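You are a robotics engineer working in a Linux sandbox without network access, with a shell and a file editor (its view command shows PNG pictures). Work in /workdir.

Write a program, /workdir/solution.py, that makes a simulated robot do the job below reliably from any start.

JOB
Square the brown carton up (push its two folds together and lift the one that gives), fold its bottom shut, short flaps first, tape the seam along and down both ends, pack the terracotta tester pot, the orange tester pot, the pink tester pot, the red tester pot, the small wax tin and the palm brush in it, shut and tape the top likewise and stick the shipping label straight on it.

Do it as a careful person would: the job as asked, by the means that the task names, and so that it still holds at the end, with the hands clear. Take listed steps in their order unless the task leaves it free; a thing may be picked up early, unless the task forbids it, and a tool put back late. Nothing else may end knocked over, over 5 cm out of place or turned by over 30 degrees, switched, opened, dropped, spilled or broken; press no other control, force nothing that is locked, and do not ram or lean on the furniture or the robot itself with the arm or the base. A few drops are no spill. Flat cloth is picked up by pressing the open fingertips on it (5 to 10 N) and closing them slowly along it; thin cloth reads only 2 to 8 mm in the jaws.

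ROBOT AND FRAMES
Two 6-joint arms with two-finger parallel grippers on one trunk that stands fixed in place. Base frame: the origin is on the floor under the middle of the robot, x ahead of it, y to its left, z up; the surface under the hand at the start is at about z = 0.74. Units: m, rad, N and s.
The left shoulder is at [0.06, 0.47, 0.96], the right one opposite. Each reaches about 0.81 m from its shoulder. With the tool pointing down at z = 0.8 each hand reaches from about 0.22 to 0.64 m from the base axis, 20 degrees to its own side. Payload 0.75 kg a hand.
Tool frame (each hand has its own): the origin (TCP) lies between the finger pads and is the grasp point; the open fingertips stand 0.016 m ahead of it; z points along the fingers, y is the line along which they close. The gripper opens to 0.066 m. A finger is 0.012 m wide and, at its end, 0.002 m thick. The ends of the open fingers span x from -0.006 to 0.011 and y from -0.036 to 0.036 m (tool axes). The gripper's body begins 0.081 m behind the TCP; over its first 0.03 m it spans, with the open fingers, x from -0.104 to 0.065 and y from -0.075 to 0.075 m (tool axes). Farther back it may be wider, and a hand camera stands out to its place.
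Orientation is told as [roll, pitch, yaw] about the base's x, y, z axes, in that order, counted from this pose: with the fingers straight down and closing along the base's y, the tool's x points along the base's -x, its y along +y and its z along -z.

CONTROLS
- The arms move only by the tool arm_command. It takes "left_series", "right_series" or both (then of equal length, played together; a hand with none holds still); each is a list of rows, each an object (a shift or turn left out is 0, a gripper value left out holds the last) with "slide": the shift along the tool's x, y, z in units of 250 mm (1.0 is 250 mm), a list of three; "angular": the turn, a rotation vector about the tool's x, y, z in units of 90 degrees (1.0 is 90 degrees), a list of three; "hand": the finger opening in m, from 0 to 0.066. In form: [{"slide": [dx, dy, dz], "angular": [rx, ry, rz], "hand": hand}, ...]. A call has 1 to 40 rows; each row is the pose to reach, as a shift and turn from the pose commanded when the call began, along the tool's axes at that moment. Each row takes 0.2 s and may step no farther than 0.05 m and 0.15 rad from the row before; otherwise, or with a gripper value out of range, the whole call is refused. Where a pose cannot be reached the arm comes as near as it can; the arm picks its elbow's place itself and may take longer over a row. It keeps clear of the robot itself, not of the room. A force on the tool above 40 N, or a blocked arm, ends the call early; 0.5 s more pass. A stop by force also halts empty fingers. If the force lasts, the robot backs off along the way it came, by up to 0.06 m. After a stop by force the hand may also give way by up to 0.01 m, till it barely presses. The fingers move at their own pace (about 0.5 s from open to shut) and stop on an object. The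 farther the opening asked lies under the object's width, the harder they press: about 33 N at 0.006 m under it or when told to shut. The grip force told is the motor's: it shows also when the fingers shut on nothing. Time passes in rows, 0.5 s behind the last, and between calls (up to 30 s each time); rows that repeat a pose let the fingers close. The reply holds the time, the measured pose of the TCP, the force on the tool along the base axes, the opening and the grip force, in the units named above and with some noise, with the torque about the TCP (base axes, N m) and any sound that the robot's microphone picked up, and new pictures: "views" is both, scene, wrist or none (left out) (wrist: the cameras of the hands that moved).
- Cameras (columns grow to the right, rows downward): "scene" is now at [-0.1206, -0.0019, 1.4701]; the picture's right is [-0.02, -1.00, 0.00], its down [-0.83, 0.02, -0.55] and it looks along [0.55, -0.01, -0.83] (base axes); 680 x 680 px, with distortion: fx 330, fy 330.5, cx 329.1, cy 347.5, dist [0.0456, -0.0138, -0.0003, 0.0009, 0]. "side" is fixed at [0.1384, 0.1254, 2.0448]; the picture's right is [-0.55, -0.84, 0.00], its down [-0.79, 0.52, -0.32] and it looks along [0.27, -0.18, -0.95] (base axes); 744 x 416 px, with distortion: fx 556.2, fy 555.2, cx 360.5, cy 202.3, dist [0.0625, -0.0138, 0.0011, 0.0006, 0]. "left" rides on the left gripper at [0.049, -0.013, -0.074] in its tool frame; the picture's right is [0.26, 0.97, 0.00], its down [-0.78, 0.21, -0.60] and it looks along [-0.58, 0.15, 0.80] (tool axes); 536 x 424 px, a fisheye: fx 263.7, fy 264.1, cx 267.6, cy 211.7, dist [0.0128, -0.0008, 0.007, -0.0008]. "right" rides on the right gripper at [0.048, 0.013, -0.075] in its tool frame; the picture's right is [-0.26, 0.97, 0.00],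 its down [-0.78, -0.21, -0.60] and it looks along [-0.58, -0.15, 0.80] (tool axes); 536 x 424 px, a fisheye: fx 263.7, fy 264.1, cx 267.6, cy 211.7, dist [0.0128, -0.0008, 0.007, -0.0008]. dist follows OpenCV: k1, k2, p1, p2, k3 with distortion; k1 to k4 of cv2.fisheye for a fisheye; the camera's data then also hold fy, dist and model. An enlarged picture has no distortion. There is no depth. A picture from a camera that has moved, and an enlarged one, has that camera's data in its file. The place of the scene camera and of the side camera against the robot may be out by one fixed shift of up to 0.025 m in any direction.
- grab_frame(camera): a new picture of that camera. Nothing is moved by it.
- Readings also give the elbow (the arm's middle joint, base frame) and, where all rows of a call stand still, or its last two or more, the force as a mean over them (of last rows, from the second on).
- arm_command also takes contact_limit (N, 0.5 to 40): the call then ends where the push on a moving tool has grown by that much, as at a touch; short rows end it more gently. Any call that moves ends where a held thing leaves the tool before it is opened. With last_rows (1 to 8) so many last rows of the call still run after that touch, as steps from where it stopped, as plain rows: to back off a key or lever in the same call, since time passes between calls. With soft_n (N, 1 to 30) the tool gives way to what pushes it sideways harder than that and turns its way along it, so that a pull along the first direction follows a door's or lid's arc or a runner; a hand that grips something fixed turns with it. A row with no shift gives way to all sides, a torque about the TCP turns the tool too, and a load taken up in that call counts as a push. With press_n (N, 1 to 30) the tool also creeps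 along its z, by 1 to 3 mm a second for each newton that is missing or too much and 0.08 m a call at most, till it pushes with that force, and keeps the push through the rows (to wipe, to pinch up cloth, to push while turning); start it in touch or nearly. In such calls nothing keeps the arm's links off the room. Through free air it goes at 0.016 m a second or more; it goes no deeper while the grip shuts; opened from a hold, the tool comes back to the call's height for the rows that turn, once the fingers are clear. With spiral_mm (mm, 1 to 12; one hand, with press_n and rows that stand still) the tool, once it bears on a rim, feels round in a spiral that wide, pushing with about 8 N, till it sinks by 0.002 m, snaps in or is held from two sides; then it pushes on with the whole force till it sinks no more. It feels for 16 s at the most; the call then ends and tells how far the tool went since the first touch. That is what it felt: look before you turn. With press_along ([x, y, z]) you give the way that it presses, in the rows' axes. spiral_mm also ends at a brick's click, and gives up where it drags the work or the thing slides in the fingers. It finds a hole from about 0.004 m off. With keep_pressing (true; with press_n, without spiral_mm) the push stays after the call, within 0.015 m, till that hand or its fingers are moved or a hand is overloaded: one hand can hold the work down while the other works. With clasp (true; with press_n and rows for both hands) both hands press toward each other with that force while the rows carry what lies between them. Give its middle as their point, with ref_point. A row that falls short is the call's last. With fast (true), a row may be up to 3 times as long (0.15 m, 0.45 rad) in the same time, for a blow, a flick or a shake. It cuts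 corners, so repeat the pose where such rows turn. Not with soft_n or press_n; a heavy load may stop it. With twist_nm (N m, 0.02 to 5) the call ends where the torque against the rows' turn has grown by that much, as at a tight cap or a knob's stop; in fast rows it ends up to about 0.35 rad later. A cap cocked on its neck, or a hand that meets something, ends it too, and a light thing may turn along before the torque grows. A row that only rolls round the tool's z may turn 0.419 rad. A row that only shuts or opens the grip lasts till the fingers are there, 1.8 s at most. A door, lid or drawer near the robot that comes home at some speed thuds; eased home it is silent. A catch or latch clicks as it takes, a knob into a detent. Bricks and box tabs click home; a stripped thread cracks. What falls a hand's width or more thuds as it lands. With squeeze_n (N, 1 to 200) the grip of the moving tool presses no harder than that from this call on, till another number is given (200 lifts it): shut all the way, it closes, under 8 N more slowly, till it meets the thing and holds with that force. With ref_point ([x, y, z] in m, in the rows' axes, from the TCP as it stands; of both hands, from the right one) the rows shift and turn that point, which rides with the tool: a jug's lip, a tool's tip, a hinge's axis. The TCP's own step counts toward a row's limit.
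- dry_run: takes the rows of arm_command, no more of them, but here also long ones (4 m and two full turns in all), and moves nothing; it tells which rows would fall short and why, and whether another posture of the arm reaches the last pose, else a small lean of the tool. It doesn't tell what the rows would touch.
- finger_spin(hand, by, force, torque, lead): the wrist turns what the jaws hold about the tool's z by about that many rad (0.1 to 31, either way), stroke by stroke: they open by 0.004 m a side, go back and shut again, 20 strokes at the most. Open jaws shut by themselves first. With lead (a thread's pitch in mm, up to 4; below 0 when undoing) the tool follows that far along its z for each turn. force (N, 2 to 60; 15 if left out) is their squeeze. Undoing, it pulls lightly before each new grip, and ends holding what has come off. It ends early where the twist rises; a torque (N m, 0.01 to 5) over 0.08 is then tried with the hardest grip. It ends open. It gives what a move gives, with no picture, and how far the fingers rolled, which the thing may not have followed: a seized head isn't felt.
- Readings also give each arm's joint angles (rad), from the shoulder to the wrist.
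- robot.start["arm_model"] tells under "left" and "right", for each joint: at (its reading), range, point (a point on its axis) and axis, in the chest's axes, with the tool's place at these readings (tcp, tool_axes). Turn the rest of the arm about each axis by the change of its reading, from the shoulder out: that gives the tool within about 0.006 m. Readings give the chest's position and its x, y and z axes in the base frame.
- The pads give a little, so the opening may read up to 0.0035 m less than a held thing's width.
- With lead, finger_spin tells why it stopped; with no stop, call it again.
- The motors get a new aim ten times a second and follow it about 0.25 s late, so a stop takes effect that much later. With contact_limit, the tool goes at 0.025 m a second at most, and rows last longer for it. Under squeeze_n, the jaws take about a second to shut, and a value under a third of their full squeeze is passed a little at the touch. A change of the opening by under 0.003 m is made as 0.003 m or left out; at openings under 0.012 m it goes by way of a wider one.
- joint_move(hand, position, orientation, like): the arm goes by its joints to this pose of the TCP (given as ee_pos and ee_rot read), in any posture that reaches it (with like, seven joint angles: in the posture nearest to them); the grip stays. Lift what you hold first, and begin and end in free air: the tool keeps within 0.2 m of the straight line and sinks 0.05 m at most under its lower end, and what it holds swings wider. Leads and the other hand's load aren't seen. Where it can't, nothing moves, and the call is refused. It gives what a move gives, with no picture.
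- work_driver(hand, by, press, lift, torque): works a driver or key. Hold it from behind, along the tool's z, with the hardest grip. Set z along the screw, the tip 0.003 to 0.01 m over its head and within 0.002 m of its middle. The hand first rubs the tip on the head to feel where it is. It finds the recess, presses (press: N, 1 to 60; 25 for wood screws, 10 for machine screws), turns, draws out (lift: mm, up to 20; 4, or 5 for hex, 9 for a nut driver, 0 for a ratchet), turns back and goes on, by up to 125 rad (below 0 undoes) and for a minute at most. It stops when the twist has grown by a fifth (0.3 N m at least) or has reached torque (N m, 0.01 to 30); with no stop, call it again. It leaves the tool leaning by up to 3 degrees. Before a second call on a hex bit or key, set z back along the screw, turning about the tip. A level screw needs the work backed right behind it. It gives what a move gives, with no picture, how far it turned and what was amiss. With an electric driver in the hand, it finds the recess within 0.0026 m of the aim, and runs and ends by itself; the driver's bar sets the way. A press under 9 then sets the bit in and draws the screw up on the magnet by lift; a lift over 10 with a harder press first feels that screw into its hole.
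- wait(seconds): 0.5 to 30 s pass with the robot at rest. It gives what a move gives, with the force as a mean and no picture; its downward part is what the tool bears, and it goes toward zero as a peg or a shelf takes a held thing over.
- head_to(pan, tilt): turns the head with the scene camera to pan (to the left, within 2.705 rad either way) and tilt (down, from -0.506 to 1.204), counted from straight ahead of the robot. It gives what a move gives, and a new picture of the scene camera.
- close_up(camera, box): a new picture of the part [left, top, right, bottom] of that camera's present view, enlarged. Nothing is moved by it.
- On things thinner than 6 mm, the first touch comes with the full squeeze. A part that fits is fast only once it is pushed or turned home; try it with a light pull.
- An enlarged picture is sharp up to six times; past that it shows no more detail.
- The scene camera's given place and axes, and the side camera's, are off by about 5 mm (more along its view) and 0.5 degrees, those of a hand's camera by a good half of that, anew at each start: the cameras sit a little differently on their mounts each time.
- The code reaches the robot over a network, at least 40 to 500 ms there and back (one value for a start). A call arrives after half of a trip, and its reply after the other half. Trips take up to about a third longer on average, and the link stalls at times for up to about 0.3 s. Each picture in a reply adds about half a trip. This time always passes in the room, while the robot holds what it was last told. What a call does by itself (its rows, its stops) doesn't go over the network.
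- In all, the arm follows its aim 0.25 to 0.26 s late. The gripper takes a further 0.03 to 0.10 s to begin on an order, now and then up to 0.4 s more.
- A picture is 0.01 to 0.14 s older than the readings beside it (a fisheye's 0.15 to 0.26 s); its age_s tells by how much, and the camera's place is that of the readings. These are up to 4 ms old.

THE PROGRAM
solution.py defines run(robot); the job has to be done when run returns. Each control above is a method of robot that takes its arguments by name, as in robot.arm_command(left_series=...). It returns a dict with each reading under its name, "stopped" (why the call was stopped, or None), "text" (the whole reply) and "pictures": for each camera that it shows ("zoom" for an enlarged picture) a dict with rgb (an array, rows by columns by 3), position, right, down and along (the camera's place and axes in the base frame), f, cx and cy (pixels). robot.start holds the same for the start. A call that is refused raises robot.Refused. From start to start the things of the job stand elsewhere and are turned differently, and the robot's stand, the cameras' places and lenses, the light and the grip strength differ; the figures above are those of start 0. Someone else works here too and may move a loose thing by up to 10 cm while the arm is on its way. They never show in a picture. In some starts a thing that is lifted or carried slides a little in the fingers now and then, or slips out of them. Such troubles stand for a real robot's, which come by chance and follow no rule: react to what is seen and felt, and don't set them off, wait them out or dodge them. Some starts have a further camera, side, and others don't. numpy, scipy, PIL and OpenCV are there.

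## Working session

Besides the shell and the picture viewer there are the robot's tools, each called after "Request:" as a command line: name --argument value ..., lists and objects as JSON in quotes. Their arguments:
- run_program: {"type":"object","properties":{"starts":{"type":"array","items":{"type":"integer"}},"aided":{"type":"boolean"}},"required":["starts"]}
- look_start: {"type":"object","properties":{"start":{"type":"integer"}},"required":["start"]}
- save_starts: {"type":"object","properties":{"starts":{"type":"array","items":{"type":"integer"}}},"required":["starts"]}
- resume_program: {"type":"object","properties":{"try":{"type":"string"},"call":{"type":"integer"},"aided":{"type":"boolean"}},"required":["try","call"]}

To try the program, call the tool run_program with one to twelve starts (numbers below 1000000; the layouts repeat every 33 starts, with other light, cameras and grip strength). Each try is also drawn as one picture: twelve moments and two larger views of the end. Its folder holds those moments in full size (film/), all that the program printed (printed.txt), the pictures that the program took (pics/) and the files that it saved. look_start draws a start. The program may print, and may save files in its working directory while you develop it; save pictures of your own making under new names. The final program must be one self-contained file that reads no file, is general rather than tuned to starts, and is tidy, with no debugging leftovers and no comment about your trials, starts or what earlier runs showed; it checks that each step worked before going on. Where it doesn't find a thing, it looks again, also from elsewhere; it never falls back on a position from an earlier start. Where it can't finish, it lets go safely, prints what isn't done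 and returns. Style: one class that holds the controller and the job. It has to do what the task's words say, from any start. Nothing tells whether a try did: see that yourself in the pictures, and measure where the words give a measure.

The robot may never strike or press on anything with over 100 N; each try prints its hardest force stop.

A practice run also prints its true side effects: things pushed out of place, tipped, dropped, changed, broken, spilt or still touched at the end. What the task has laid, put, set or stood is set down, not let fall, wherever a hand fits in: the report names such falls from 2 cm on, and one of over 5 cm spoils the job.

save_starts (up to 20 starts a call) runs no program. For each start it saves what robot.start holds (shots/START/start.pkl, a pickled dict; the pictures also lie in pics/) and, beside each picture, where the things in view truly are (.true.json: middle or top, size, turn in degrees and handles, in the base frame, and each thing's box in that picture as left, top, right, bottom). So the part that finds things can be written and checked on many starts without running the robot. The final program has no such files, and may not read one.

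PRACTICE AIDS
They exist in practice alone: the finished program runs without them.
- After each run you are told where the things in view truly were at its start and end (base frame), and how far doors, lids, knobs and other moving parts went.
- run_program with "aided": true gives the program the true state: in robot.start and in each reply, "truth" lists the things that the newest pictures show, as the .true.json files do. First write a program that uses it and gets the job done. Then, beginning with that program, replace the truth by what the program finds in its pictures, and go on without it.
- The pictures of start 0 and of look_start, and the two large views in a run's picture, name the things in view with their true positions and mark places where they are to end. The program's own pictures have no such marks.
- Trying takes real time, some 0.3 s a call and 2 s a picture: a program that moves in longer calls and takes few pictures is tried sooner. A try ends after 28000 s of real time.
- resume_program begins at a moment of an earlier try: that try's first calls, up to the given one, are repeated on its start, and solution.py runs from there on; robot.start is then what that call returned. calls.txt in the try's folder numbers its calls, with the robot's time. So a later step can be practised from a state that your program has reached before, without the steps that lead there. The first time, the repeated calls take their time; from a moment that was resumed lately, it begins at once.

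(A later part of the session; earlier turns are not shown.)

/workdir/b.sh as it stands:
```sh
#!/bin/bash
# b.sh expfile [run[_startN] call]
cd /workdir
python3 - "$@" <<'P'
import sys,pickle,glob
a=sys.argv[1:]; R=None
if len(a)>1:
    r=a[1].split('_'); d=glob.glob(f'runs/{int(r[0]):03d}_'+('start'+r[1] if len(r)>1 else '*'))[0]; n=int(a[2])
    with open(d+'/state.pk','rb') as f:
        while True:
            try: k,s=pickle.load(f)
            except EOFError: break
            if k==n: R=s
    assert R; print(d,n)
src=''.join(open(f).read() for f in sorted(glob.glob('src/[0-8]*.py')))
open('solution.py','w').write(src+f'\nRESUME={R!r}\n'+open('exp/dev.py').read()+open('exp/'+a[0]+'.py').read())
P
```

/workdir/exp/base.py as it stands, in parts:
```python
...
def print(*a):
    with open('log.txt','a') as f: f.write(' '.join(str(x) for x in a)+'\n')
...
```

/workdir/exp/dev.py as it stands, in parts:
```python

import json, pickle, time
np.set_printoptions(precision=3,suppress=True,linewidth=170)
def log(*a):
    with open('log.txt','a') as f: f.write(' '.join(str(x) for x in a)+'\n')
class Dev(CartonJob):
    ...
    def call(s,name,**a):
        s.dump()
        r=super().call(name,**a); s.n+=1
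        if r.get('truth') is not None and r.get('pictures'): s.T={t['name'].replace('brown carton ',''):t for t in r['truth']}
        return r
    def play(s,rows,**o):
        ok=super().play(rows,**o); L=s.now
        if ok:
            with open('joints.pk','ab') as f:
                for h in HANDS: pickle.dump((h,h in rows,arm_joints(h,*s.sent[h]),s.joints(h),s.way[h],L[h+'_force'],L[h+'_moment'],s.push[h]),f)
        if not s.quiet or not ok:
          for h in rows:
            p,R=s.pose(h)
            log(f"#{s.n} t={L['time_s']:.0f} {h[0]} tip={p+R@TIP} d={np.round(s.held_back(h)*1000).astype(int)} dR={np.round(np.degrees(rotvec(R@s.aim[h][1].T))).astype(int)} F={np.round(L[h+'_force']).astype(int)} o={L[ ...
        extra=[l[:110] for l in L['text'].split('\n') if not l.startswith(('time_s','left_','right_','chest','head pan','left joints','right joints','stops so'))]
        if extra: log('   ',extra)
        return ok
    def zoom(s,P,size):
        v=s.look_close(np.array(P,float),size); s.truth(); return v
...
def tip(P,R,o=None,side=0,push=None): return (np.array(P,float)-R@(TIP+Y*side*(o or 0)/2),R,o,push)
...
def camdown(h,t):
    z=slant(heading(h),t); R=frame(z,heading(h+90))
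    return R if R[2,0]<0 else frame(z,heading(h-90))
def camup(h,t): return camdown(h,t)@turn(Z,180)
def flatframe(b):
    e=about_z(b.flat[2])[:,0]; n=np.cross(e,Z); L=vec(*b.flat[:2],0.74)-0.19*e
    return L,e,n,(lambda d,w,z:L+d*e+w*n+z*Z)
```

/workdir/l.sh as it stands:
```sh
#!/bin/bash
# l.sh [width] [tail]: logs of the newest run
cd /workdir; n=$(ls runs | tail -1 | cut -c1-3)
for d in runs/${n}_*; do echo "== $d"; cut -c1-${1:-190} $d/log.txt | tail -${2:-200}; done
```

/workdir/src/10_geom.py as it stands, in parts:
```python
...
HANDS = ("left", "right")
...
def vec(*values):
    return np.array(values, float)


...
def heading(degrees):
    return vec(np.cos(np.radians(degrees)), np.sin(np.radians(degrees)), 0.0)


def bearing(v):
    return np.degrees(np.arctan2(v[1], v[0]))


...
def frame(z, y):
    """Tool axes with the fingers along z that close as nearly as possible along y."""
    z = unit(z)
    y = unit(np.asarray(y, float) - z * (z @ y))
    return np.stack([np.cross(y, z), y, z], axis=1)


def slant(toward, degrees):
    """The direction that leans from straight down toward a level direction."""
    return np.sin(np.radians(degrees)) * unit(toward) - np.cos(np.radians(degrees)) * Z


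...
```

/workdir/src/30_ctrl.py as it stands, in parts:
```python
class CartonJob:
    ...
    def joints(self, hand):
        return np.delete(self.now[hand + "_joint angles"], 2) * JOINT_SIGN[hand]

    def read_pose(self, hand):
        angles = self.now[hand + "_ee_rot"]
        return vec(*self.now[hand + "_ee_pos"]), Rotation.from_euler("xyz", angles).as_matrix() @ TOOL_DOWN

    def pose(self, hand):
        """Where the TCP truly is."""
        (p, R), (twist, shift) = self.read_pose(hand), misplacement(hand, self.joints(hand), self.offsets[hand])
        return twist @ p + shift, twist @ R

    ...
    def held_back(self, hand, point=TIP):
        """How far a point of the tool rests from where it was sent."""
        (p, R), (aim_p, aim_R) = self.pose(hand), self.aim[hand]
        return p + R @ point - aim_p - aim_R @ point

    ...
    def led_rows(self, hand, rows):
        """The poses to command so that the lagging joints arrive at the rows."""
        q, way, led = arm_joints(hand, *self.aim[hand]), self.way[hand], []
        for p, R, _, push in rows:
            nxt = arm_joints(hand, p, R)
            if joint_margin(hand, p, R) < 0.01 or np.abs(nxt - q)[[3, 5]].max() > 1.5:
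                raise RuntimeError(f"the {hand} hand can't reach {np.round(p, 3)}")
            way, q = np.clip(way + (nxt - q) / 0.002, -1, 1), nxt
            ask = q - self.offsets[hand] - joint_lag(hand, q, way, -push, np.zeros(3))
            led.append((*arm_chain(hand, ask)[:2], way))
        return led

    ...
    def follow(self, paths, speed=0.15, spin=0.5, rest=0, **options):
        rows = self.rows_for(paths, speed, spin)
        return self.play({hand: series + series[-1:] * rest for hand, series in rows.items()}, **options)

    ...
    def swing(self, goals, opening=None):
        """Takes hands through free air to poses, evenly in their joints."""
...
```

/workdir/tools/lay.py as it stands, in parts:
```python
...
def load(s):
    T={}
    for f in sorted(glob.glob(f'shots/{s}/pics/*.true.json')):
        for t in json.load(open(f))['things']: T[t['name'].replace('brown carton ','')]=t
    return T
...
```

View /workdir/tmp/m.png

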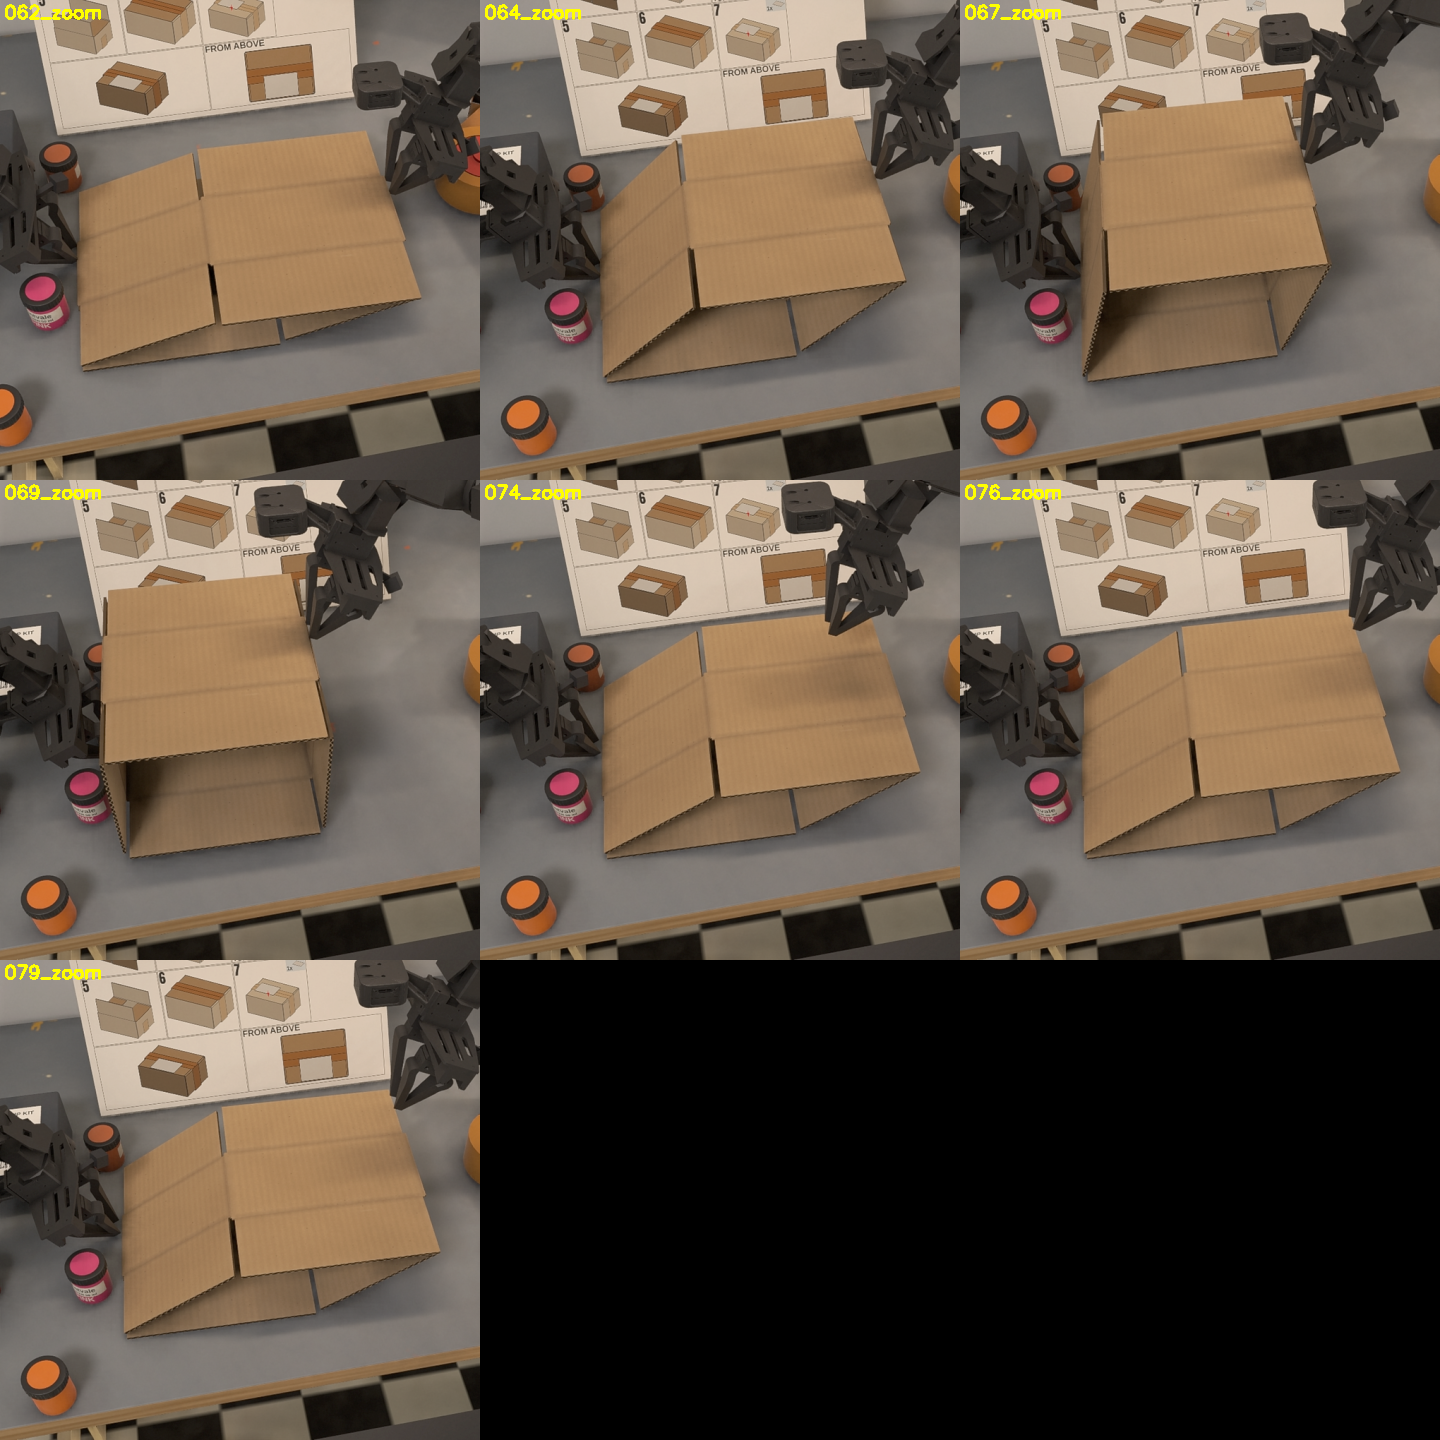

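```bash
cd /workdir; cat > exp/e19.py <<'E'
def script(b):
    L,e,n,at=flatframe(b); b.quiet=True
    C=at(.25,.03,.05)
    R=lambda t:frame(slant(-n,t),Z)
    def pt(a,r=0.072,t=50): a=np.radians(a); return tip(at(.27,.051+r*np.cos(a),.009+r*np.sin(a)),R(t),0.0)
    b.follow({'right':[tip(at(.27,.15,.05),R(45),0.0),tip(at(.27,.14,.012),R(45),0.0),tip(at(.27,.122,.012),R(45),0.0)]},speed=0.08)
    b.follow({'right':[pt(a) for a in range(10,71,10)]},speed=0.06); b.zoom(C,0.5)
    b.follow({'right':[pt(a) for a in range(60,9,-10)]},speed=0.06); b.zoom(C,0.5)
    b.follow({'right':[pt(a,0.065) for a in range(10,101,10)]},speed=0.06); b.zoom(C,0.5)
    b.follow({'right':[pt(a) for a in range(90,9,-10)]},speed=0.06); b.zoom(C,0.5)
    b.follow({'right':[pt(a,0.065) for a in range(10,101,10)]},speed=0.06); b.call('wait',seconds=30); b.zoom(C,0.5)
    b.follow({'right':[pt(a) for a in range(90,9,-10)]},speed=0.06); b.zoom(C,0.5)
    b.follow({'right':[pt(a,0.065,50-max(0,a-90)*0.7) for a in range(10,141,10)]},speed=0.06); b.zoom(C,0.5)
    b.follow({'right':[pt(a,0.07,50-max(0,a-90)*0.7) for a in range(130,9,-10)]},speed=0.06); b.zoom(C,0.5)
    b.call('wait',seconds=30); b.zoom(C,0.5)
E
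./b.sh e19 19 45
```

```text
runs/019_start22 45
```

Request:
resume_program --try "019_start22" --call 45 --aided true

```text
start 22: the program ran to its end; ended at 181 s after 14 calls; force stops 0; side effects: kit carton left is still touched; picture: runs/025_start22/film.png
truly, at the start (base frame, m): brown carton middle [0.48, -0.005, 0.742], turned -90.0 degrees; terracotta tester pot middle [0.656, 0.117, 0.766], turned 44.0 degrees; brown carton inside top [0.435, -0.005, 0.823], turned -90.0 degrees; orange tester pot middle [0.316, 0.181, 0.766], turned 121.0 degrees; pink tester pot middle [0.449, 0.139, 0.766], turned -119.0 degrees; red tester pot middle [0.467, 0.268, 0.766], turned -69.0 degrees; small wax tin middle [0.548, 0.328, 0.754], turned -126.0 degrees; palm brush middle [0.35, 0.31, 0.771], turned 65.0 degrees; shipping label middle [0.64, 0.225, 0.815], turned -90.0 degrees; brown carton left bottom flap middle [0.393, 0.025, 0.748], turned to 0.0 degrees (shut 90.0, open 0.0); brown carton front bottom flap middle [0.389, -0.005, 0.742], turned to 0.0 degrees (shut 90.0, open 0.0); brown carton left wall middle [0.48, 0.025, 0.748], turned to 2.0 degrees (shut 90.0, open 0.0); brown carton back bottom flap middle [0.389, -0.165, 0.751], turned to 0.0 degrees (shut 90.0, open 0.0); brown carton back wall middle [0.48, -0.165, 0.751], turned to 178.0 degrees (shut 90.0, open 0.0); brown carton left top flap middle [0.567, 0.025, 0.748], turned to 0.0 degrees (shut 90.0, open 0.0); brown carton front top flap middle [0.571, -0.005, 0.742], turned to 0.0 degrees (shut 90.0, open 0.0)
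truly, at the end (base frame, m): brown carton middle [0.483, -0.002, 0.742], turned -86.0 degrees; terracotta tester pot middle [0.656, 0.117, 0.766], turned 44.0 degrees; brown carton inside top [0.439, -0.005, 0.823], turned -86.0 degrees; orange tester pot middle [0.316, 0.181, 0.766], turned 121.0 degrees; pink tester pot middle [0.449, 0.139, 0.766], turned -119.0 degrees; red tester pot middle [0.467, 0.268, 0.766], turned -69.0 degrees; small wax tin middle [0.548, 0.328, 0.754], turned -126.0 degrees; palm brush middle [0.35, 0.31, 0.771], turned 65.0 degrees; shipping label middle [0.64, 0.225, 0.815], turned -90.0 degrees; brown carton left wall middle [0.481, 0.028, 0.748], turned to 2.0 degrees (shut 90.0, open 0.0); brown carton back bottom flap middle [0.416, -0.167, 0.782], turned to -48.8 degrees (shut 90.0, open 0.0); brown carton right bottom flap middle [0.408, -0.197, 0.745], turned to -0.0 degrees (shut 90.0, open 0.0); brown carton left top flap middle [0.569, 0.034, 0.748], turned to 0.0 degrees (shut 90.0, open 0.0); brown carton front top flap middle [0.574, 0.004, 0.742], turned to 0.0 degrees (shut 90.0, open 0.0); brown carton left bottom flap middle [0.394, 0.022, 0.748], turned to 0.0 degrees (shut 90.0, open 0.0); brown carton front bottom flap middle [0.392, -0.008, 0.742], turned to 0.0 degrees (shut 90.0, open 0.0)
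truly, parts that move: brown carton left bottom flap turns from 90 (shut) to 0 (open) degrees: 0 at the start, 0 to 0 on the way, 0 at the end; brown carton front bottom flap turns from 90 (shut) to 0 (open) degrees: 0 at the start, 0 to 0 on the way, 0 at the end; brown carton left wall turns from 90 (shut) to 0 (open) degrees: 2 at the start, 2 to 2 on the way, 2 at the end; brown carton back bottom flap turns from 90 (shut) to 0 (open) degrees: 0 at the start, -84.9 to 0 on the way, -48.8 at the end; brown carton back wall turns from 90 (shut) to 0 (open) degrees: 178 at the start, 178 to 178 on the way, 178 at the end; brown carton left top flap turns from 90 (shut) to 0 (open) degrees: 0 at the start, 0 to 0 on the way, 0 at the end; brown carton front top flap turns from 90 (shut) to 0 (open) degrees: 0 at the start, 0 to 0 on the way, 0 at the end; brown carton right bottom flap turns from 90 (shut) to 0 (open) degrees: -0 at the start, -0 to -0 on the way, -0 at the end
```

```bash
cd /workdir; ./l.sh 200; python3 tools/m.py last -k zoom -c 5 -s 300
```

```text
== runs/025_start22
  @48 brown carton [0.481, -0.005, 0.742] y-90.0 t0 | Bb=-62 Fb=0 Ft=0 Lb=0 Lt=0 Lw=2 Rb=-0
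  @50 brown carton [0.481, -0.005, 0.742] y-90.0 t0 | Bb=-29 Fb=0 Ft=0 Lb=0 Lt=0 Lw=2 Rb=-0
  @52 brown carton [0.483, -0.002, 0.742] y-87.0 t0 | Bb=-84 Bw=178 Ft=0 Lb=0 Lt=0 Lw=2 Rb=-0
  @54 brown carton [0.483, -0.002, 0.742] y-87.0 t0 | Bb=-41 Fb=0 Ft=0 Lb=0 Lt=0 Lw=2 Rb=-0
  @57 brown carton [0.483, -0.002, 0.742] y-86.0 t0 | Bb=-85 Fb=0 Ft=0 Lb=0 Lt=0 Lw=2 Rb=-0
  @59 brown carton [0.483, -0.002, 0.742] y-86.0 t0 | Bb=-49 Fb=0 Ft=0 Lb=0 Lt=0 Lw=2 Rb=-0
Traceback (most recent call last):
  File "solution.py", line 585, in run
  File "solution.py", line 612, in script
  File "solution.py", line 449, in follow
  File "solution.py", line 565, in play
  File "solution.py", line 421, in play
  File "solution.py", line 413, in led_rows
RuntimeError: the right hand can't reach [ 0.446 -0.171  0.821]
runs/025_start22 7
```

```bash
cd /workdir; cat > exp/e19.py <<'E'
def script(b):
    L,e,n,at=flatframe(b); b.quiet=True
    C=at(.25,.03,.05)
    R=lambda t:frame(slant(-n,t),Z)
    def pt(a,r=0.072,t=50): a=np.radians(a); return tip(at(.27,.051+r*np.cos(a),.009+r*np.sin(a)),R(t),0.0)
    b.follow({'right':[tip(at(.27,.15,.05),R(45),0.0),tip(at(.27,.14,.012),R(45),0.0),tip(at(.27,.122,.012),R(45),0.0)]},speed=0.08)
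    for hold in (0,0,0,1,1,2,4,8):
        b.follow({'right':[pt(a,0.068) for a in range(10,81,10)]},speed=0.1)
        for k in range(hold): b.call('wait',seconds=30)
        log(hold,b.now['time_s']); b.zoom(C,0.5)
        b.follow({'right':[pt(a) for a in range(70,9,-10)]},speed=0.1); b.zoom(C,0.5)
    for k in range(4): b.call('wait',seconds=30)
    b.zoom(C,0.5)
E
./b.sh e19 19 45
```

```text
runs/019_start22 45
```

Request:
resume_program --try "019_start22" --call 45 --aided true

```text
start 22: the program ran to its end; ended at 781 s after 54 calls; force stops 0; side effects: kit carton left is still touched; picture: runs/026_start22/film.png
truly, at the start (base frame, m): brown carton middle [0.48, -0.005, 0.742], turned -90.0 degrees; terracotta tester pot middle [0.656, 0.117, 0.766], turned 44.0 degrees; brown carton inside top [0.435, -0.005, 0.823], turned -90.0 degrees; orange tester pot middle [0.316, 0.181, 0.766], turned 121.0 degrees; pink tester pot middle [0.449, 0.139, 0.766], turned -119.0 degrees; red tester pot middle [0.467, 0.268, 0.766], turned -69.0 degrees; small wax tin middle [0.548, 0.328, 0.754], turned -126.0 degrees; palm brush middle [0.35, 0.31, 0.771], turned 65.0 degrees; shipping label middle [0.64, 0.225, 0.815], turned -90.0 degrees; brown carton left bottom flap middle [0.393, 0.025, 0.748], turned to 0.0 degrees (shut 90.0, open 0.0); brown carton front bottom flap middle [0.389, -0.005, 0.742], turned to 0.0 degrees (shut 90.0, open 0.0); brown carton left wall middle [0.48, 0.025, 0.748], turned to 2.0 degrees (shut 90.0, open 0.0); brown carton back bottom flap middle [0.389, -0.165, 0.751], turned to 0.0 degrees (shut 90.0, open 0.0); brown carton back wall middle [0.48, -0.165, 0.751], turned to 178.0 degrees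 (shut 90.0, open 0.0); brown carton left top flap middle [0.567, 0.025, 0.748], turned to 0.0 degrees (shut 90.0, open 0.0); brown carton front top flap middle [0.571, -0.005, 0.742], turned to 0.0 degrees (shut 90.0, open 0.0)
truly, at the end (base frame, m): brown carton middle [0.482, 0.0, 0.742], turned -83.0 degrees; terracotta tester pot middle [0.656, 0.117, 0.766], turned 44.0 degrees; brown carton inside top [0.438, -0.006, 0.823], turned -83.0 degrees; orange tester pot middle [0.316, 0.181, 0.766], turned 121.0 degrees; pink tester pot middle [0.449, 0.139, 0.766], turned -119.0 degrees; red tester pot middle [0.467, 0.268, 0.766], turned -69.0 degrees; small wax tin middle [0.548, 0.328, 0.754], turned -126.0 degrees; palm brush middle [0.35, 0.31, 0.771], turned 65.0 degrees; shipping label middle [0.64, 0.225, 0.815], turned -90.0 degrees; brown carton left wall middle [0.478, 0.029, 0.748], turned to 2.0 degrees (shut 90.0, open 0.0); brown carton back bottom flap middle [0.421, -0.169, 0.778], turned to -40.4 degrees (shut 90.0, open 0.0); brown carton right bottom flap middle [0.419, -0.2, 0.745], turned to -0.0 degrees (shut 90.0, open 0.0); brown carton left top flap middle [0.565, 0.04, 0.748], turned to 0.0 degrees (shut 90.0, open 0.0); brown carton front top flap middle [0.573, 0.011, 0.742], turned to -0.0 degrees (shut 90.0, open 0.0); brown carton left bottom flap middle [0.392, 0.019, 0.748], turned to 0.0 degrees (shut 90.0, open 0.0); brown carton front bottom flap middle [0.392, -0.012, 0.742], turned to 0.0 degrees (shut 90.0, open 0.0)
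truly, parts that move: brown carton left bottom flap turns from 90 (shut) to 0 (open) degrees: 0 at the start, 0 to 0 on the way, 0 at the end; brown carton front bottom flap turns from 90 (shut) to 0 (open) degrees: 0 at the start, 0 to 0 on the way, 0 at the end; brown carton left wall turns from 90 (shut) to 0 (open) degrees: 2 at the start, 2 to 2 on the way, 2 at the end; brown carton back bottom flap turns from 90 (shut) to 0 (open) degrees: 0 at the start, -71.5 to 0 on the way, -40.4 at the end; brown carton back wall turns from 90 (shut) to 0 (open) degrees: 178 at the start, 178 to 178 on the way, 178 at the end; brown carton left top flap turns from 90 (shut) to 0 (open) degrees: 0 at the start, 0 to 0 on the way, 0 at the end; brown carton front top flap turns from 90 (shut) to 0 (open) degrees: 0 at the start, 0 to 0 on the way, -0 at the end; brown carton right bottom flap turns from 90 (shut) to 0 (open) degrees: -0 at the start, -0 to -0 on the way, -0 at the end
```

```bash
cd /workdir; ./l.sh 200 | sed 's/brown.*| //' | cut -c1-30 | paste - - -
```

```text
== runs/026_start22	0 131.1	  @48 Bb=-71 Fb=0 Ft=0 Lb=0 Lt
  @50 Bb=-34 Fb=0 Ft=0 Lb=0 Lt	0 135.9	  @52 Bb=-69 Fb=0 Ft=0 Lb=0 Lt
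  @54 Bb=-35 Fb=0 Ft=0 Lb=0 Lt	0 140.8	  @56 Bb=-70 Fb=0 Ft=0 Lb=0 Lt
  @58 Bb=-36 Fb=0 Ft=0 Lb=0 Lt	1 176.3	  @61 Bb=-72 Fb=0 Ft=0 Lb=0 Lt
  @63 Bb=-40 Fb=0 Ft=0 Lb=0 Lt	1 211.8	  @66 Bb=-71 Fb=0 Ft=0 Lb=0 Lt
  @68 Bb=-40 Fb=0 Ft=0 Lb=0 Lt	2 277.9	  @72 Bb=-70 Fb=0 Ft=0 Lb=0 Lt
  @74 Bb=-40 Fb=0 Ft=0 Lb=0 Lt	4 405.2	  @80 Bb=-66 Fb=0 Ft=0 Lb=0 Lt
  @82 Bb=-40 Fb=0 Ft=0 Lb=0 Lt	8 655.2	  @92 Bb=-63 Fb=0 Ft=0 Lb=0 Lt
  @94 Bb=-40 Fb=0 Ft=0 Lb=0 Lt	  @99 Bb=-40 Fb=0 Ft=-0 Lb=0 L	
```

```bash
cd /workdir
cat tools/lay.py | head -40; python3 tools/lay.py; ls tmp
```

```text
import json,numpy as np,glob,cv2
def load(s):
    T={}
    for f in sorted(glob.glob(f'shots/{s}/pics/*.true.json')):
        for t in json.load(open(f))['things']: T[t['name'].replace('brown carton ','')]=t
    return T
def hd(a): return np.array([np.cos(np.radians(a)),np.sin(np.radians(a))])
def carton(T):
    t=T['inside']; yaw=t['yaw']; 
    fw=T.get('brown carton')
    c=np.array(t['top'][:2])+0.045*hd(yaw+90)
    return c+0.08*hd(yaw),yaw
if __name__=='__main__':
    ims=[]
    for s in range(23):
        T=load(s); im=np.full((230,400,3),255,np.uint8)
        P=lambda p:(int((0.45-p[1])*320),int((0.85-p[0])*320))
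        def rect(c,yaw,a,b,col):
            u,v=hd(yaw),hd(yaw+90); cv2.polylines(im,[np.array([P(c+u*a*i+v*b*j) for i,j in((1,1),(1,-1),(-1,-1),(-1,1))])],True,col,1,cv2.LINE_AA)
        cv2.line(im,P((0.23,0.45)),P((0.23,-0.8)),(180,180,180)); cv2.line(im,P((0.15,0)),P((0.85,0)),(210,210,210))
        c,yaw=carton(T); rect(c,yaw,0.19,0.13,(0,90,160)); rect(c,yaw,0.19,0.05,(0,90,160)); cv2.circle(im,P(c-0.19*hd(yaw)),3,(0,0,0),-1)
        for n,t in T.items():
            if 'pot' in n or n in('palm brush','small wax tin'): cv2.circle(im,P(t['centre']),int(t['size'][0]*160),(200,0,0),1,cv2.LINE_AA)
            if n=='label feeder': rect(np.array(t['centre'][:2]),t['yaw'],0.06,0.06,(0,120,0))
            if n=='shipping label': rect(np.array(t['centre'][:2]),t['yaw'],0.038,0.057,(0,200,0))
            if n=='red tape gun':
                u,v=hd(t['yaw']),hd(t['yaw']+90); r=np.array(t['centre'][:2])+0.0355*u+0.01*v
                cv2.circle(im,P(r),17,(0,0,220),1); cv2.line(im,P(r-0.062*u-0.021*v),P(r-0.187*u-0.021*v),(0,0,220),4); cv2.circle(im,P(r+0.104*u-0.06*v),4,(0,0,220),-1)
        cv2.putText(im,f'{s} yaw {yaw:.0f}',(4,16),0,0.5,(0,0,0),1); cv2.rectangle(im,(0,0),(399,229),(0,0,0)); ims.append(im)
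    ims.append(ims[0]*0+255)
    cv2.imwrite('tmp/m.png',np.vstack([np.hstack(ims[i:i+4]) for i in range(0,24,4)]))
    T=load(11)
    for n,t in T.items():
        if 'flap' in n or 'wall' in n or n=='brown carton': print(n,{k:v for k,v in t.items() if k not in('name','box')})
brown carton {'centre': [0.43, -0.155, 0.742], 'size': [0.22, 0.101, 0.004], 'yaw': -90.0, 'tilt': 0, 'foot_top_z': [0.74, 0.743]}
left wall {'centre': [0.43, -0.125, 0.748], 'moves': 'turns', 'axis': [-1.0, 0.0, 0.0], 'pivot': [0.43, -0.205, 0.749], 'now': 2.0, 'shut_open': [90.0, 0.0]}
left bottom flap {'centre': [0.343, -0.125, 0.748], 'handles': [[0.31, -0.151, 0.749]], 'moves': 'turns', 'axis': [0.0, -1.0, 0.03], 'pivot': [0.383, -0.125, 0.748], 'now': 0.0, 'shut_open': [90.0, 0.0]}
front bottom flap {'centre': [0.339, -0.155, 0.742], 'handles': [[0.306, -0.119, 0.742]], 'moves': 'turns', 'axis': [0.0, 1.0, 0.0], 'pivot': [0.379, -0.155, 0.742], 'now': 0.0, 'shut_open': [90.0, 0.0]}
back wall {'centre': [0.43, -0.315, 0.751], 'moves': 'turns', 'axis': [-1.0, 0.0, 0.0], 'pivot': [0.43, -0.425, 0.749], 'now': 178.0, 'shut_open': [90.0, 0.0]}
back bottom flap {'centre': [0.339, -0.315, 0.751], 'handles': [[0.306, -0.351, 0.751]], 'moves': 'turns', 'axis': [0.0, -1.0, 0.0], 'pivot': [0.379, -0.315, 0.751], 'now': 0.0, 'shut_open': [90.0, 0.0]}
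left top flap {'centre': [0.517, -0.125, 0.748], 'handles': [[0.55, -0.125, 0.748]], 'moves': 'turns', 'axis': [0.0, 1.0, -0.03], 'pivot': [0.477, -0.125, 0.748], 'now': 0.0, 'shut_open': [90.0, 0.0]}
front top flap {'centre': [0.521, -0.155, 0.742], 'handles': [[0.554, -0.155, 0.742]], 'moves': 'turns', 'axis': [0.0, -1.0, 0.0], 'pivot': [0.481, -0.155, 0.742], 'now': 0.0, 'shut_open': [90.0, 0.0]}
a.png
b.png
m.png
m0.png
m1.png
pnp17.pk
pnp22.pk
t.py
```

View /workdir/tmp/m.png

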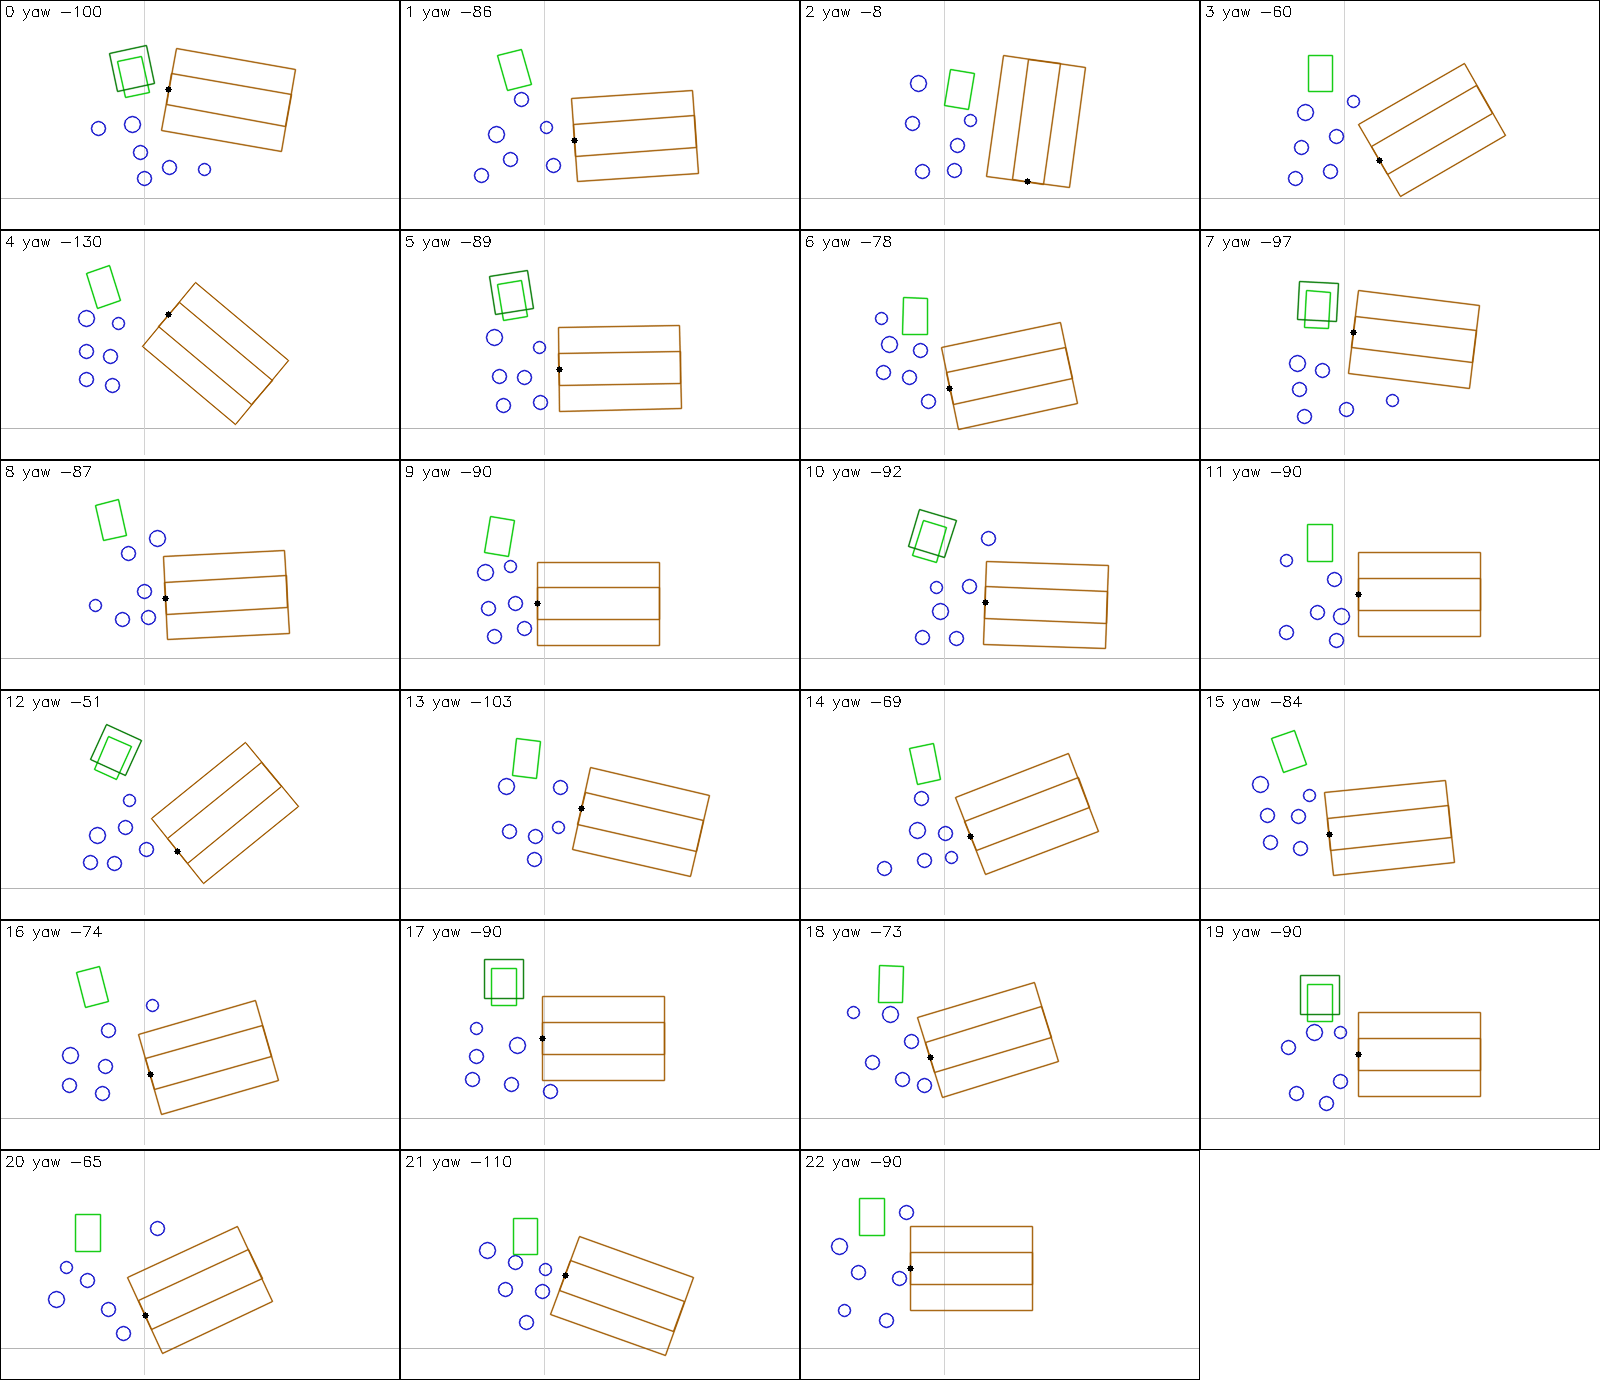

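View /workdir/start0/pics/000_scene.png

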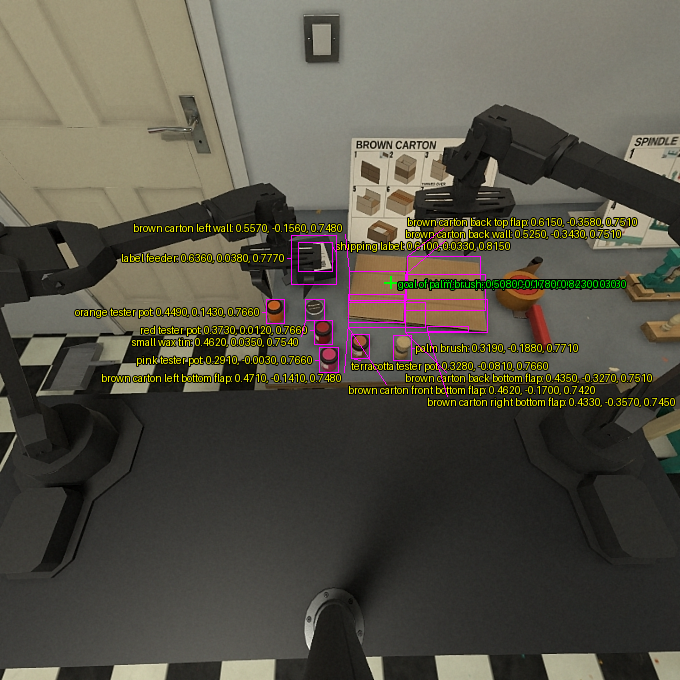

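```bash
cd /workdir; cat > exp/e20.py <<'E'
def script(b):
    L,e,n,at=flatframe(b); C=vec(.42,-.1,.8)
    RL=camup(-55,25); RR=camup(40,10)
    y0=np.degrees(b.flat[2]); y1=-62; M0=vec(*b.flat[:2],.74); M1=vec(.335,.005,.74)+.19*heading(y1)
    def pts(t,z=0,push=None):
        M=M0+t*(M1-M0); e=heading(y0+t*(y1-y0))
        return {'left':tip(M-.14*e+(.009+z)*Z,RL,0.0,0,push),'right':tip(M+.10*e+(.011+z)*Z,RR,0.0,0,push)}
    seq=lambda *P:{h:[p[h] for p in P] for h in HANDS}
    b.swing({h:p[:2] for h,p in pts(0,.08).items()},0.0)
    b.follow(seq(pts(0,.005)),speed=0.1)
    b.follow(seq(pts(0,0,-6*Z),*[pts(t) for t in np.linspace(0,1,6)[1:]]),speed=0.06)
    b.follow({h:[(b.aim[h][0]-b.held_back(h)*[1,1,0],None)] for h in HANDS},speed=0.04)
    b.follow({h:[(b.pose(h)[0],None,None,0),(b.pose(h)[0]+.08*Z,None)] for h in HANDS})
    b.zoom(C,0.6)
    t=b.T['inside'] if 'inside' in b.T else b.T['brown carton']; e=heading(t['yaw']); 
    c=vec(*t['top'][:2],.74)+0.045*heading(t['yaw']+90) if 'top' in t else vec(*t['centre'][:2],.74)
    b.flat=vec(*(c+.08*e)[:2],np.radians(t['yaw'])); log(b.flat,M1)
    L,e,n,at=flatframe(b); w=0; o=0.04
    RL=camup(bearing(e),25); RR=camdown(bearing(-e),25)
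    b.swing({'left':tip(at(-.012,w,.1),RL)[:2],'right':tip(at(.392,w,.1),RR)[:2]},o)
    b.follow({'left':[tip(at(-.010,w,.003),RL)],'right':[tip(at(.39,w,.006),RR)]},speed=0.08)
    b.follow({'left':[tip(at(-.004,w,.001),RL,push=-3*Z)],'right':[tip(at(.384,w,.005),RR)]},speed=0.03)
    b.follow({'left':[(None,None)],'right':[(None,None)]},rest=10,clasp=True,press_n=14)
    arc=lambda a,push=None:tip(at(.224+.16*np.cos(np.radians(a)),w,.16*np.sin(np.radians(a))),RR,push=push)
    for a0,a1,F in((2,20,14),(20,50,5)):
        b.follow({'left':[(None,None)]*3,'right':[arc(a) for a in np.linspace(a0,a1,4)[1:]]},speed=0.03,clasp=True,press_n=F)
        b.zoom(C,0.6)
E
./b.sh e20 17 33
```

```text
runs/017_start22 33
```

Request:
resume_program --try "017_start22" --call 33 --aided true

```text
start 22: the program ran to its end; ended at 112 s after 3 calls; force stops 0; side effects: none; picture: runs/027_start22/film.png
truly, at the start (base frame, m): brown carton middle [0.48, -0.005, 0.742], turned -90.0 degrees; terracotta tester pot middle [0.656, 0.117, 0.766], turned 44.0 degrees; brown carton inside top [0.435, -0.005, 0.823], turned -90.0 degrees; orange tester pot middle [0.316, 0.181, 0.766], turned 121.0 degrees; pink tester pot middle [0.449, 0.139, 0.766], turned -119.0 degrees; red tester pot middle [0.467, 0.268, 0.766], turned -69.0 degrees; small wax tin middle [0.548, 0.328, 0.754], turned -126.0 degrees; palm brush middle [0.35, 0.31, 0.771], turned 65.0 degrees; shipping label middle [0.64, 0.225, 0.815], turned -90.0 degrees; brown carton left bottom flap middle [0.393, 0.025, 0.748], turned to 0.0 degrees (shut 90.0, open 0.0); brown carton front bottom flap middle [0.389, -0.005, 0.742], turned to 0.0 degrees (shut 90.0, open 0.0); brown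 carton left wall middle [0.48, 0.025, 0.748], turned to 2.0 degrees (shut 90.0, open 0.0); brown carton back bottom flap middle [0.389, -0.165, 0.751], turned to 0.0 degrees (shut 90.0, open 0.0); brown carton back wall middle [0.48, -0.165, 0.751], turned to 178.0 degrees (shut 90.0, open 0.0); brown carton left top flap middle [0.567, 0.025, 0.748], turned to 0.0 degrees (shut 90.0, open 0.0); brown carton front top flap middle [0.571, -0.005, 0.742], turned to 0.0 degrees (shut 90.0, open 0.0)
truly, at the end (base frame, m): brown carton middle [0.48, -0.005, 0.742], turned -90.0 degrees; terracotta tester pot middle [0.656, 0.117, 0.766], turned 44.0 degrees; brown carton inside top [0.435, -0.005, 0.823], turned -90.0 degrees; orange tester pot middle [0.316, 0.181, 0.766], turned 121.0 degrees; pink tester pot middle [0.449, 0.139, 0.766], turned -119.0 degrees; red tester pot middle [0.467, 0.268, 0.766], turned -69.0 degrees; small wax tin middle [0.548, 0.328, 0.754], turned -126.0 degrees; palm brush middle [0.35, 0.31, 0.771], turned 65.0 degrees; shipping label middle [0.64, 0.225, 0.815], turned -90.0 degrees; brown carton back wall middle [0.48, -0.165, 0.751], turned to 178.0 degrees (shut 90.0, open 0.0); brown carton left wall middle [0.48, 0.025, 0.748], turned to 2.0 degrees (shut 90.0, open 0.0); brown carton back bottom flap middle [0.389, -0.165, 0.751], turned to 0.0 degrees (shut 90.0, open 0.0); brown carton left bottom flap middle [0.393, 0.025, 0.748], turned to 0.0 degrees (shut 90.0, open 0.0); brown carton back top flap middle [0.571, -0.165, 0.751], turned to 0.0 degrees (shut 90.0, open 0.0); brown carton left top flap middle [0.567, 0.025, 0.748], turned to 0.0 degrees (shut 90.0, open 0.0); brown carton front bottom flap middle [0.389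, -0.005, 0.742], turned to 0.0 degrees (shut 90.0, open 0.0)
truly, parts that move: brown carton left bottom flap turns from 90 (shut) to 0 (open) degrees: 0 at the start, 0 to 0 on the way, 0 at the end; brown carton front bottom flap turns from 90 (shut) to 0 (open) degrees: 0 at the start, 0 to 0 on the way, 0 at the end; brown carton left wall turns from 90 (shut) to 0 (open) degrees: 2 at the start, 2 to 2 on the way, 2 at the end; brown carton back bottom flap turns from 90 (shut) to 0 (open) degrees: 0 at the start, 0 to 0 on the way, 0 at the end; brown carton back wall turns from 90 (shut) to 0 (open) degrees: 178 at the start, 178 to 178 on the way, 178 at the end; brown carton left top flap turns from 90 (shut) to 0 (open) degrees: 0 at the start, 0 to 0 on the way, 0 at the end; brown carton front top flap turns from 90 (shut) to 0 (open) degrees: 0 at the start, 0 to 0 on the way, 0 at the end; brown carton right bottom flap turns from 90 (shut) to 0 (open) degrees: -0 at the start, -0 to -0 on the way, -0 at the end
```

```bash
cd /workdir; ./l.sh 200
```

```text
== runs/027_start22
#35 t=110 l tip=[0.48  0.053 0.83 ] d=[0 0 1] dR=[0 0 0] F=[-4  5  2] o=0.0 g=24
#35 t=110 r tip=[ 0.478 -0.186  0.831] d=[0 1 0] dR=[0 0 1] F=[-6 -5  1] o=0.0 g=24
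#36 t=112 l tip=[0.479 0.055 0.754] d=[-1  1  0] dR=[0 0 0] F=[-2  2  2] o=0.0 g=24
#36 t=112 r tip=[ 0.478 -0.186  0.756] d=[0 1 0] dR=[0 0 0] F=[2 1 4] o=0.0 g=24
Traceback (most recent call last):
  File "solution.py", line 585, in run
  File "solution.py", line 610, in script
  File "solution.py", line 449, in follow
  File "solution.py", line 565, in play
  File "solution.py", line 421, in play
  File "solution.py", line 413, in led_rows
RuntimeError: the left hand can't reach [0.408 0.017 0.762]
```

```bash
cd /workdir; cat > tools/dry.py <<'E'
"""kinematic dry run of solution.py (resume state inside) to catch reach errors and bugs"""
import os,sys,pickle,numpy as np
os.makedirs('/workdir/tmp/dry',exist_ok=True); os.chdir('/workdir/tmp/dry')
for f in os.listdir('.'): os.remove(f)
G={}; exec(compile(open('/workdir/solution.py').read(),'solution.py','exec'),G)
Rot=G['Rotation']; st=pickle.loads(G['RESUME'])
class Mock:
    class Refused(Exception): pass
    def __init__(s):
        s.P=dict(st['sent']); s.o={'left':.066,'right':.066}; s.t=0; s.start=s.reply()
    def reply(s):
        r=dict(stopped=None,text='',time_s=s.t,pictures={})
        for h,(p,R) in s.P.items():
            q=G['arm_joints'](h,p,R)
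            if q is None: q=np.zeros(6); print('DRY: no ik',h,p)
            q=q+G['joint_lag'](h,q,np.zeros(6),np.zeros(3),np.zeros(3)); p,R=G['arm_chain'](h,q)[:2]
            r.update({h+'_ee_pos':list(p),h+'_ee_rot':list(Rot.from_matrix(R@G['TOOL_DOWN']).as_euler('xyz')),h+'_joint angles':list(np.insert(q*G['JOINT_SIGN'][h],2,0)),
                h+'_force':[0,0,0],h+'_moment':[0,0,0],h+'_opening':s.o[h],h+'_grasp_force':0})
        return r
    def arm_command(s,**a):
        for h in s.P:
            rows=a.get(h+'_series')
            if not rows: continue
            assert len(rows)<=40
            p0,R0=s.P[h]; last=(p0,R0)
            for r in rows:
                p=p0+R0@np.array(r['slide'])*.25; R=R0@Rot.from_rotvec(np.array(r['angular'])*np.pi/2).as_matrix()
                if np.linalg.norm(p-last[0])>0.05 or np.linalg.norm(G['rotvec'](last[1].T@R))>0.15: print('DRY: step too long',h,p)
                last=(p,R); s.o[h]=r.get('hand',s.o[h])
            s.P[h]=last; n=len(rows)
        s.t+=n*.2+.7; return s.reply()
    def joint_move(s,**a): return s.reply()
    def wait(s,seconds): s.t+=seconds; return s.reply()
    def pic(s,name):
        r=s.reply(); r['pictures']={name:dict(st['lens'],rgb=np.zeros((680,680,3),np.uint8))}; return r
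    def close_up(s,**a): return s.pic('zoom')
    def grab_frame(s,camera): return s.pic(camera)
    def head_to(s,**a): return s.pic('scene')
G['DRY']=True
m=Mock(); G['run'](m)
L=open('log.txt').read() if os.path.exists('log.txt') else ''
print('DRY t=%.0f'%m.t, L[L.index('Traceback'):][-500:] if 'Traceback' in L else ('ok' if 'Error' not in L else L[-400:]))
E
sed -i 's/^import json, pickle, time/import json, pickle, time\nDRY=False/' exp/dev.py
cat >> b.sh <<'E'
[ -n "$2" ] && python3 tools/dry.py
E
python3 - <<'E'
import re
s=open('/workdir/src/30_ctrl.py').read()
s=s.replace('''raise RuntimeError(f"the {hand} hand can't reach {np.round(p, 3)}")''','''raise RuntimeError(f"the {hand} hand can't reach {np.round(p, 3)} (joints {nxt})")''')
open('/workdir/src/30_ctrl.py','w').write(s)
s=open('/workdir/exp/e20.py').read()
s=s.replace("RL=camup(-55,25); RR=camup(40,10)","RL=camdown(-55,25); RR=camdown(40,10)").replace("RL=camup(bearing(e),25)","RL=camdown(bearing(e),33)")
s=s.replace("    t=b.T['inside'] if","    if DRY: b.T['brown carton']=dict(centre=M1-.08*heading(y1),yaw=y1)\n    t=b.T['inside'] if")
open('/workdir/exp/e20.py','w').write(s)
E
./b.sh e20 17 33
```

```text
runs/017_start22 33
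DRY t=19 Traceback (most recent call last):
  File "solution.py", line 586, in run
  File "solution.py", line 622, in script
  File "solution.py", line 449, in follow
  File "solution.py", line 566, in play
  File "solution.py", line 421, in play
  File "solution.py", line 413, in led_rows
RuntimeError: the left hand can't reach [0.328 0.018 0.759] (joints [-1.023  0.656  1.815 -0.324  0.101  0.372])
```

```bash
cd /workdir; python3 -c "
import pickle;s=pickle.load(open('shots/0/start.pkl','rb'));print([j['range'] for j in s['arm_model']['left']['joints']] if 'joints' in s['arm_model']['left'] else s['arm_model']['left'].keys())"; sed -i 's/RL=camdown(bearing(e),33)/RL=camdown(bearing(e),20)/; s/RL=camdown(-55,25)/RL=camdown(-55,15)/' exp/e20.py; ./b.sh e20 17 33
```

```text
dict_keys(['at', 'range', 'point', 'axis', 'slides', 'tcp', 'tool_axes'])
runs/017_start22 33
DRY t=31 ok
```

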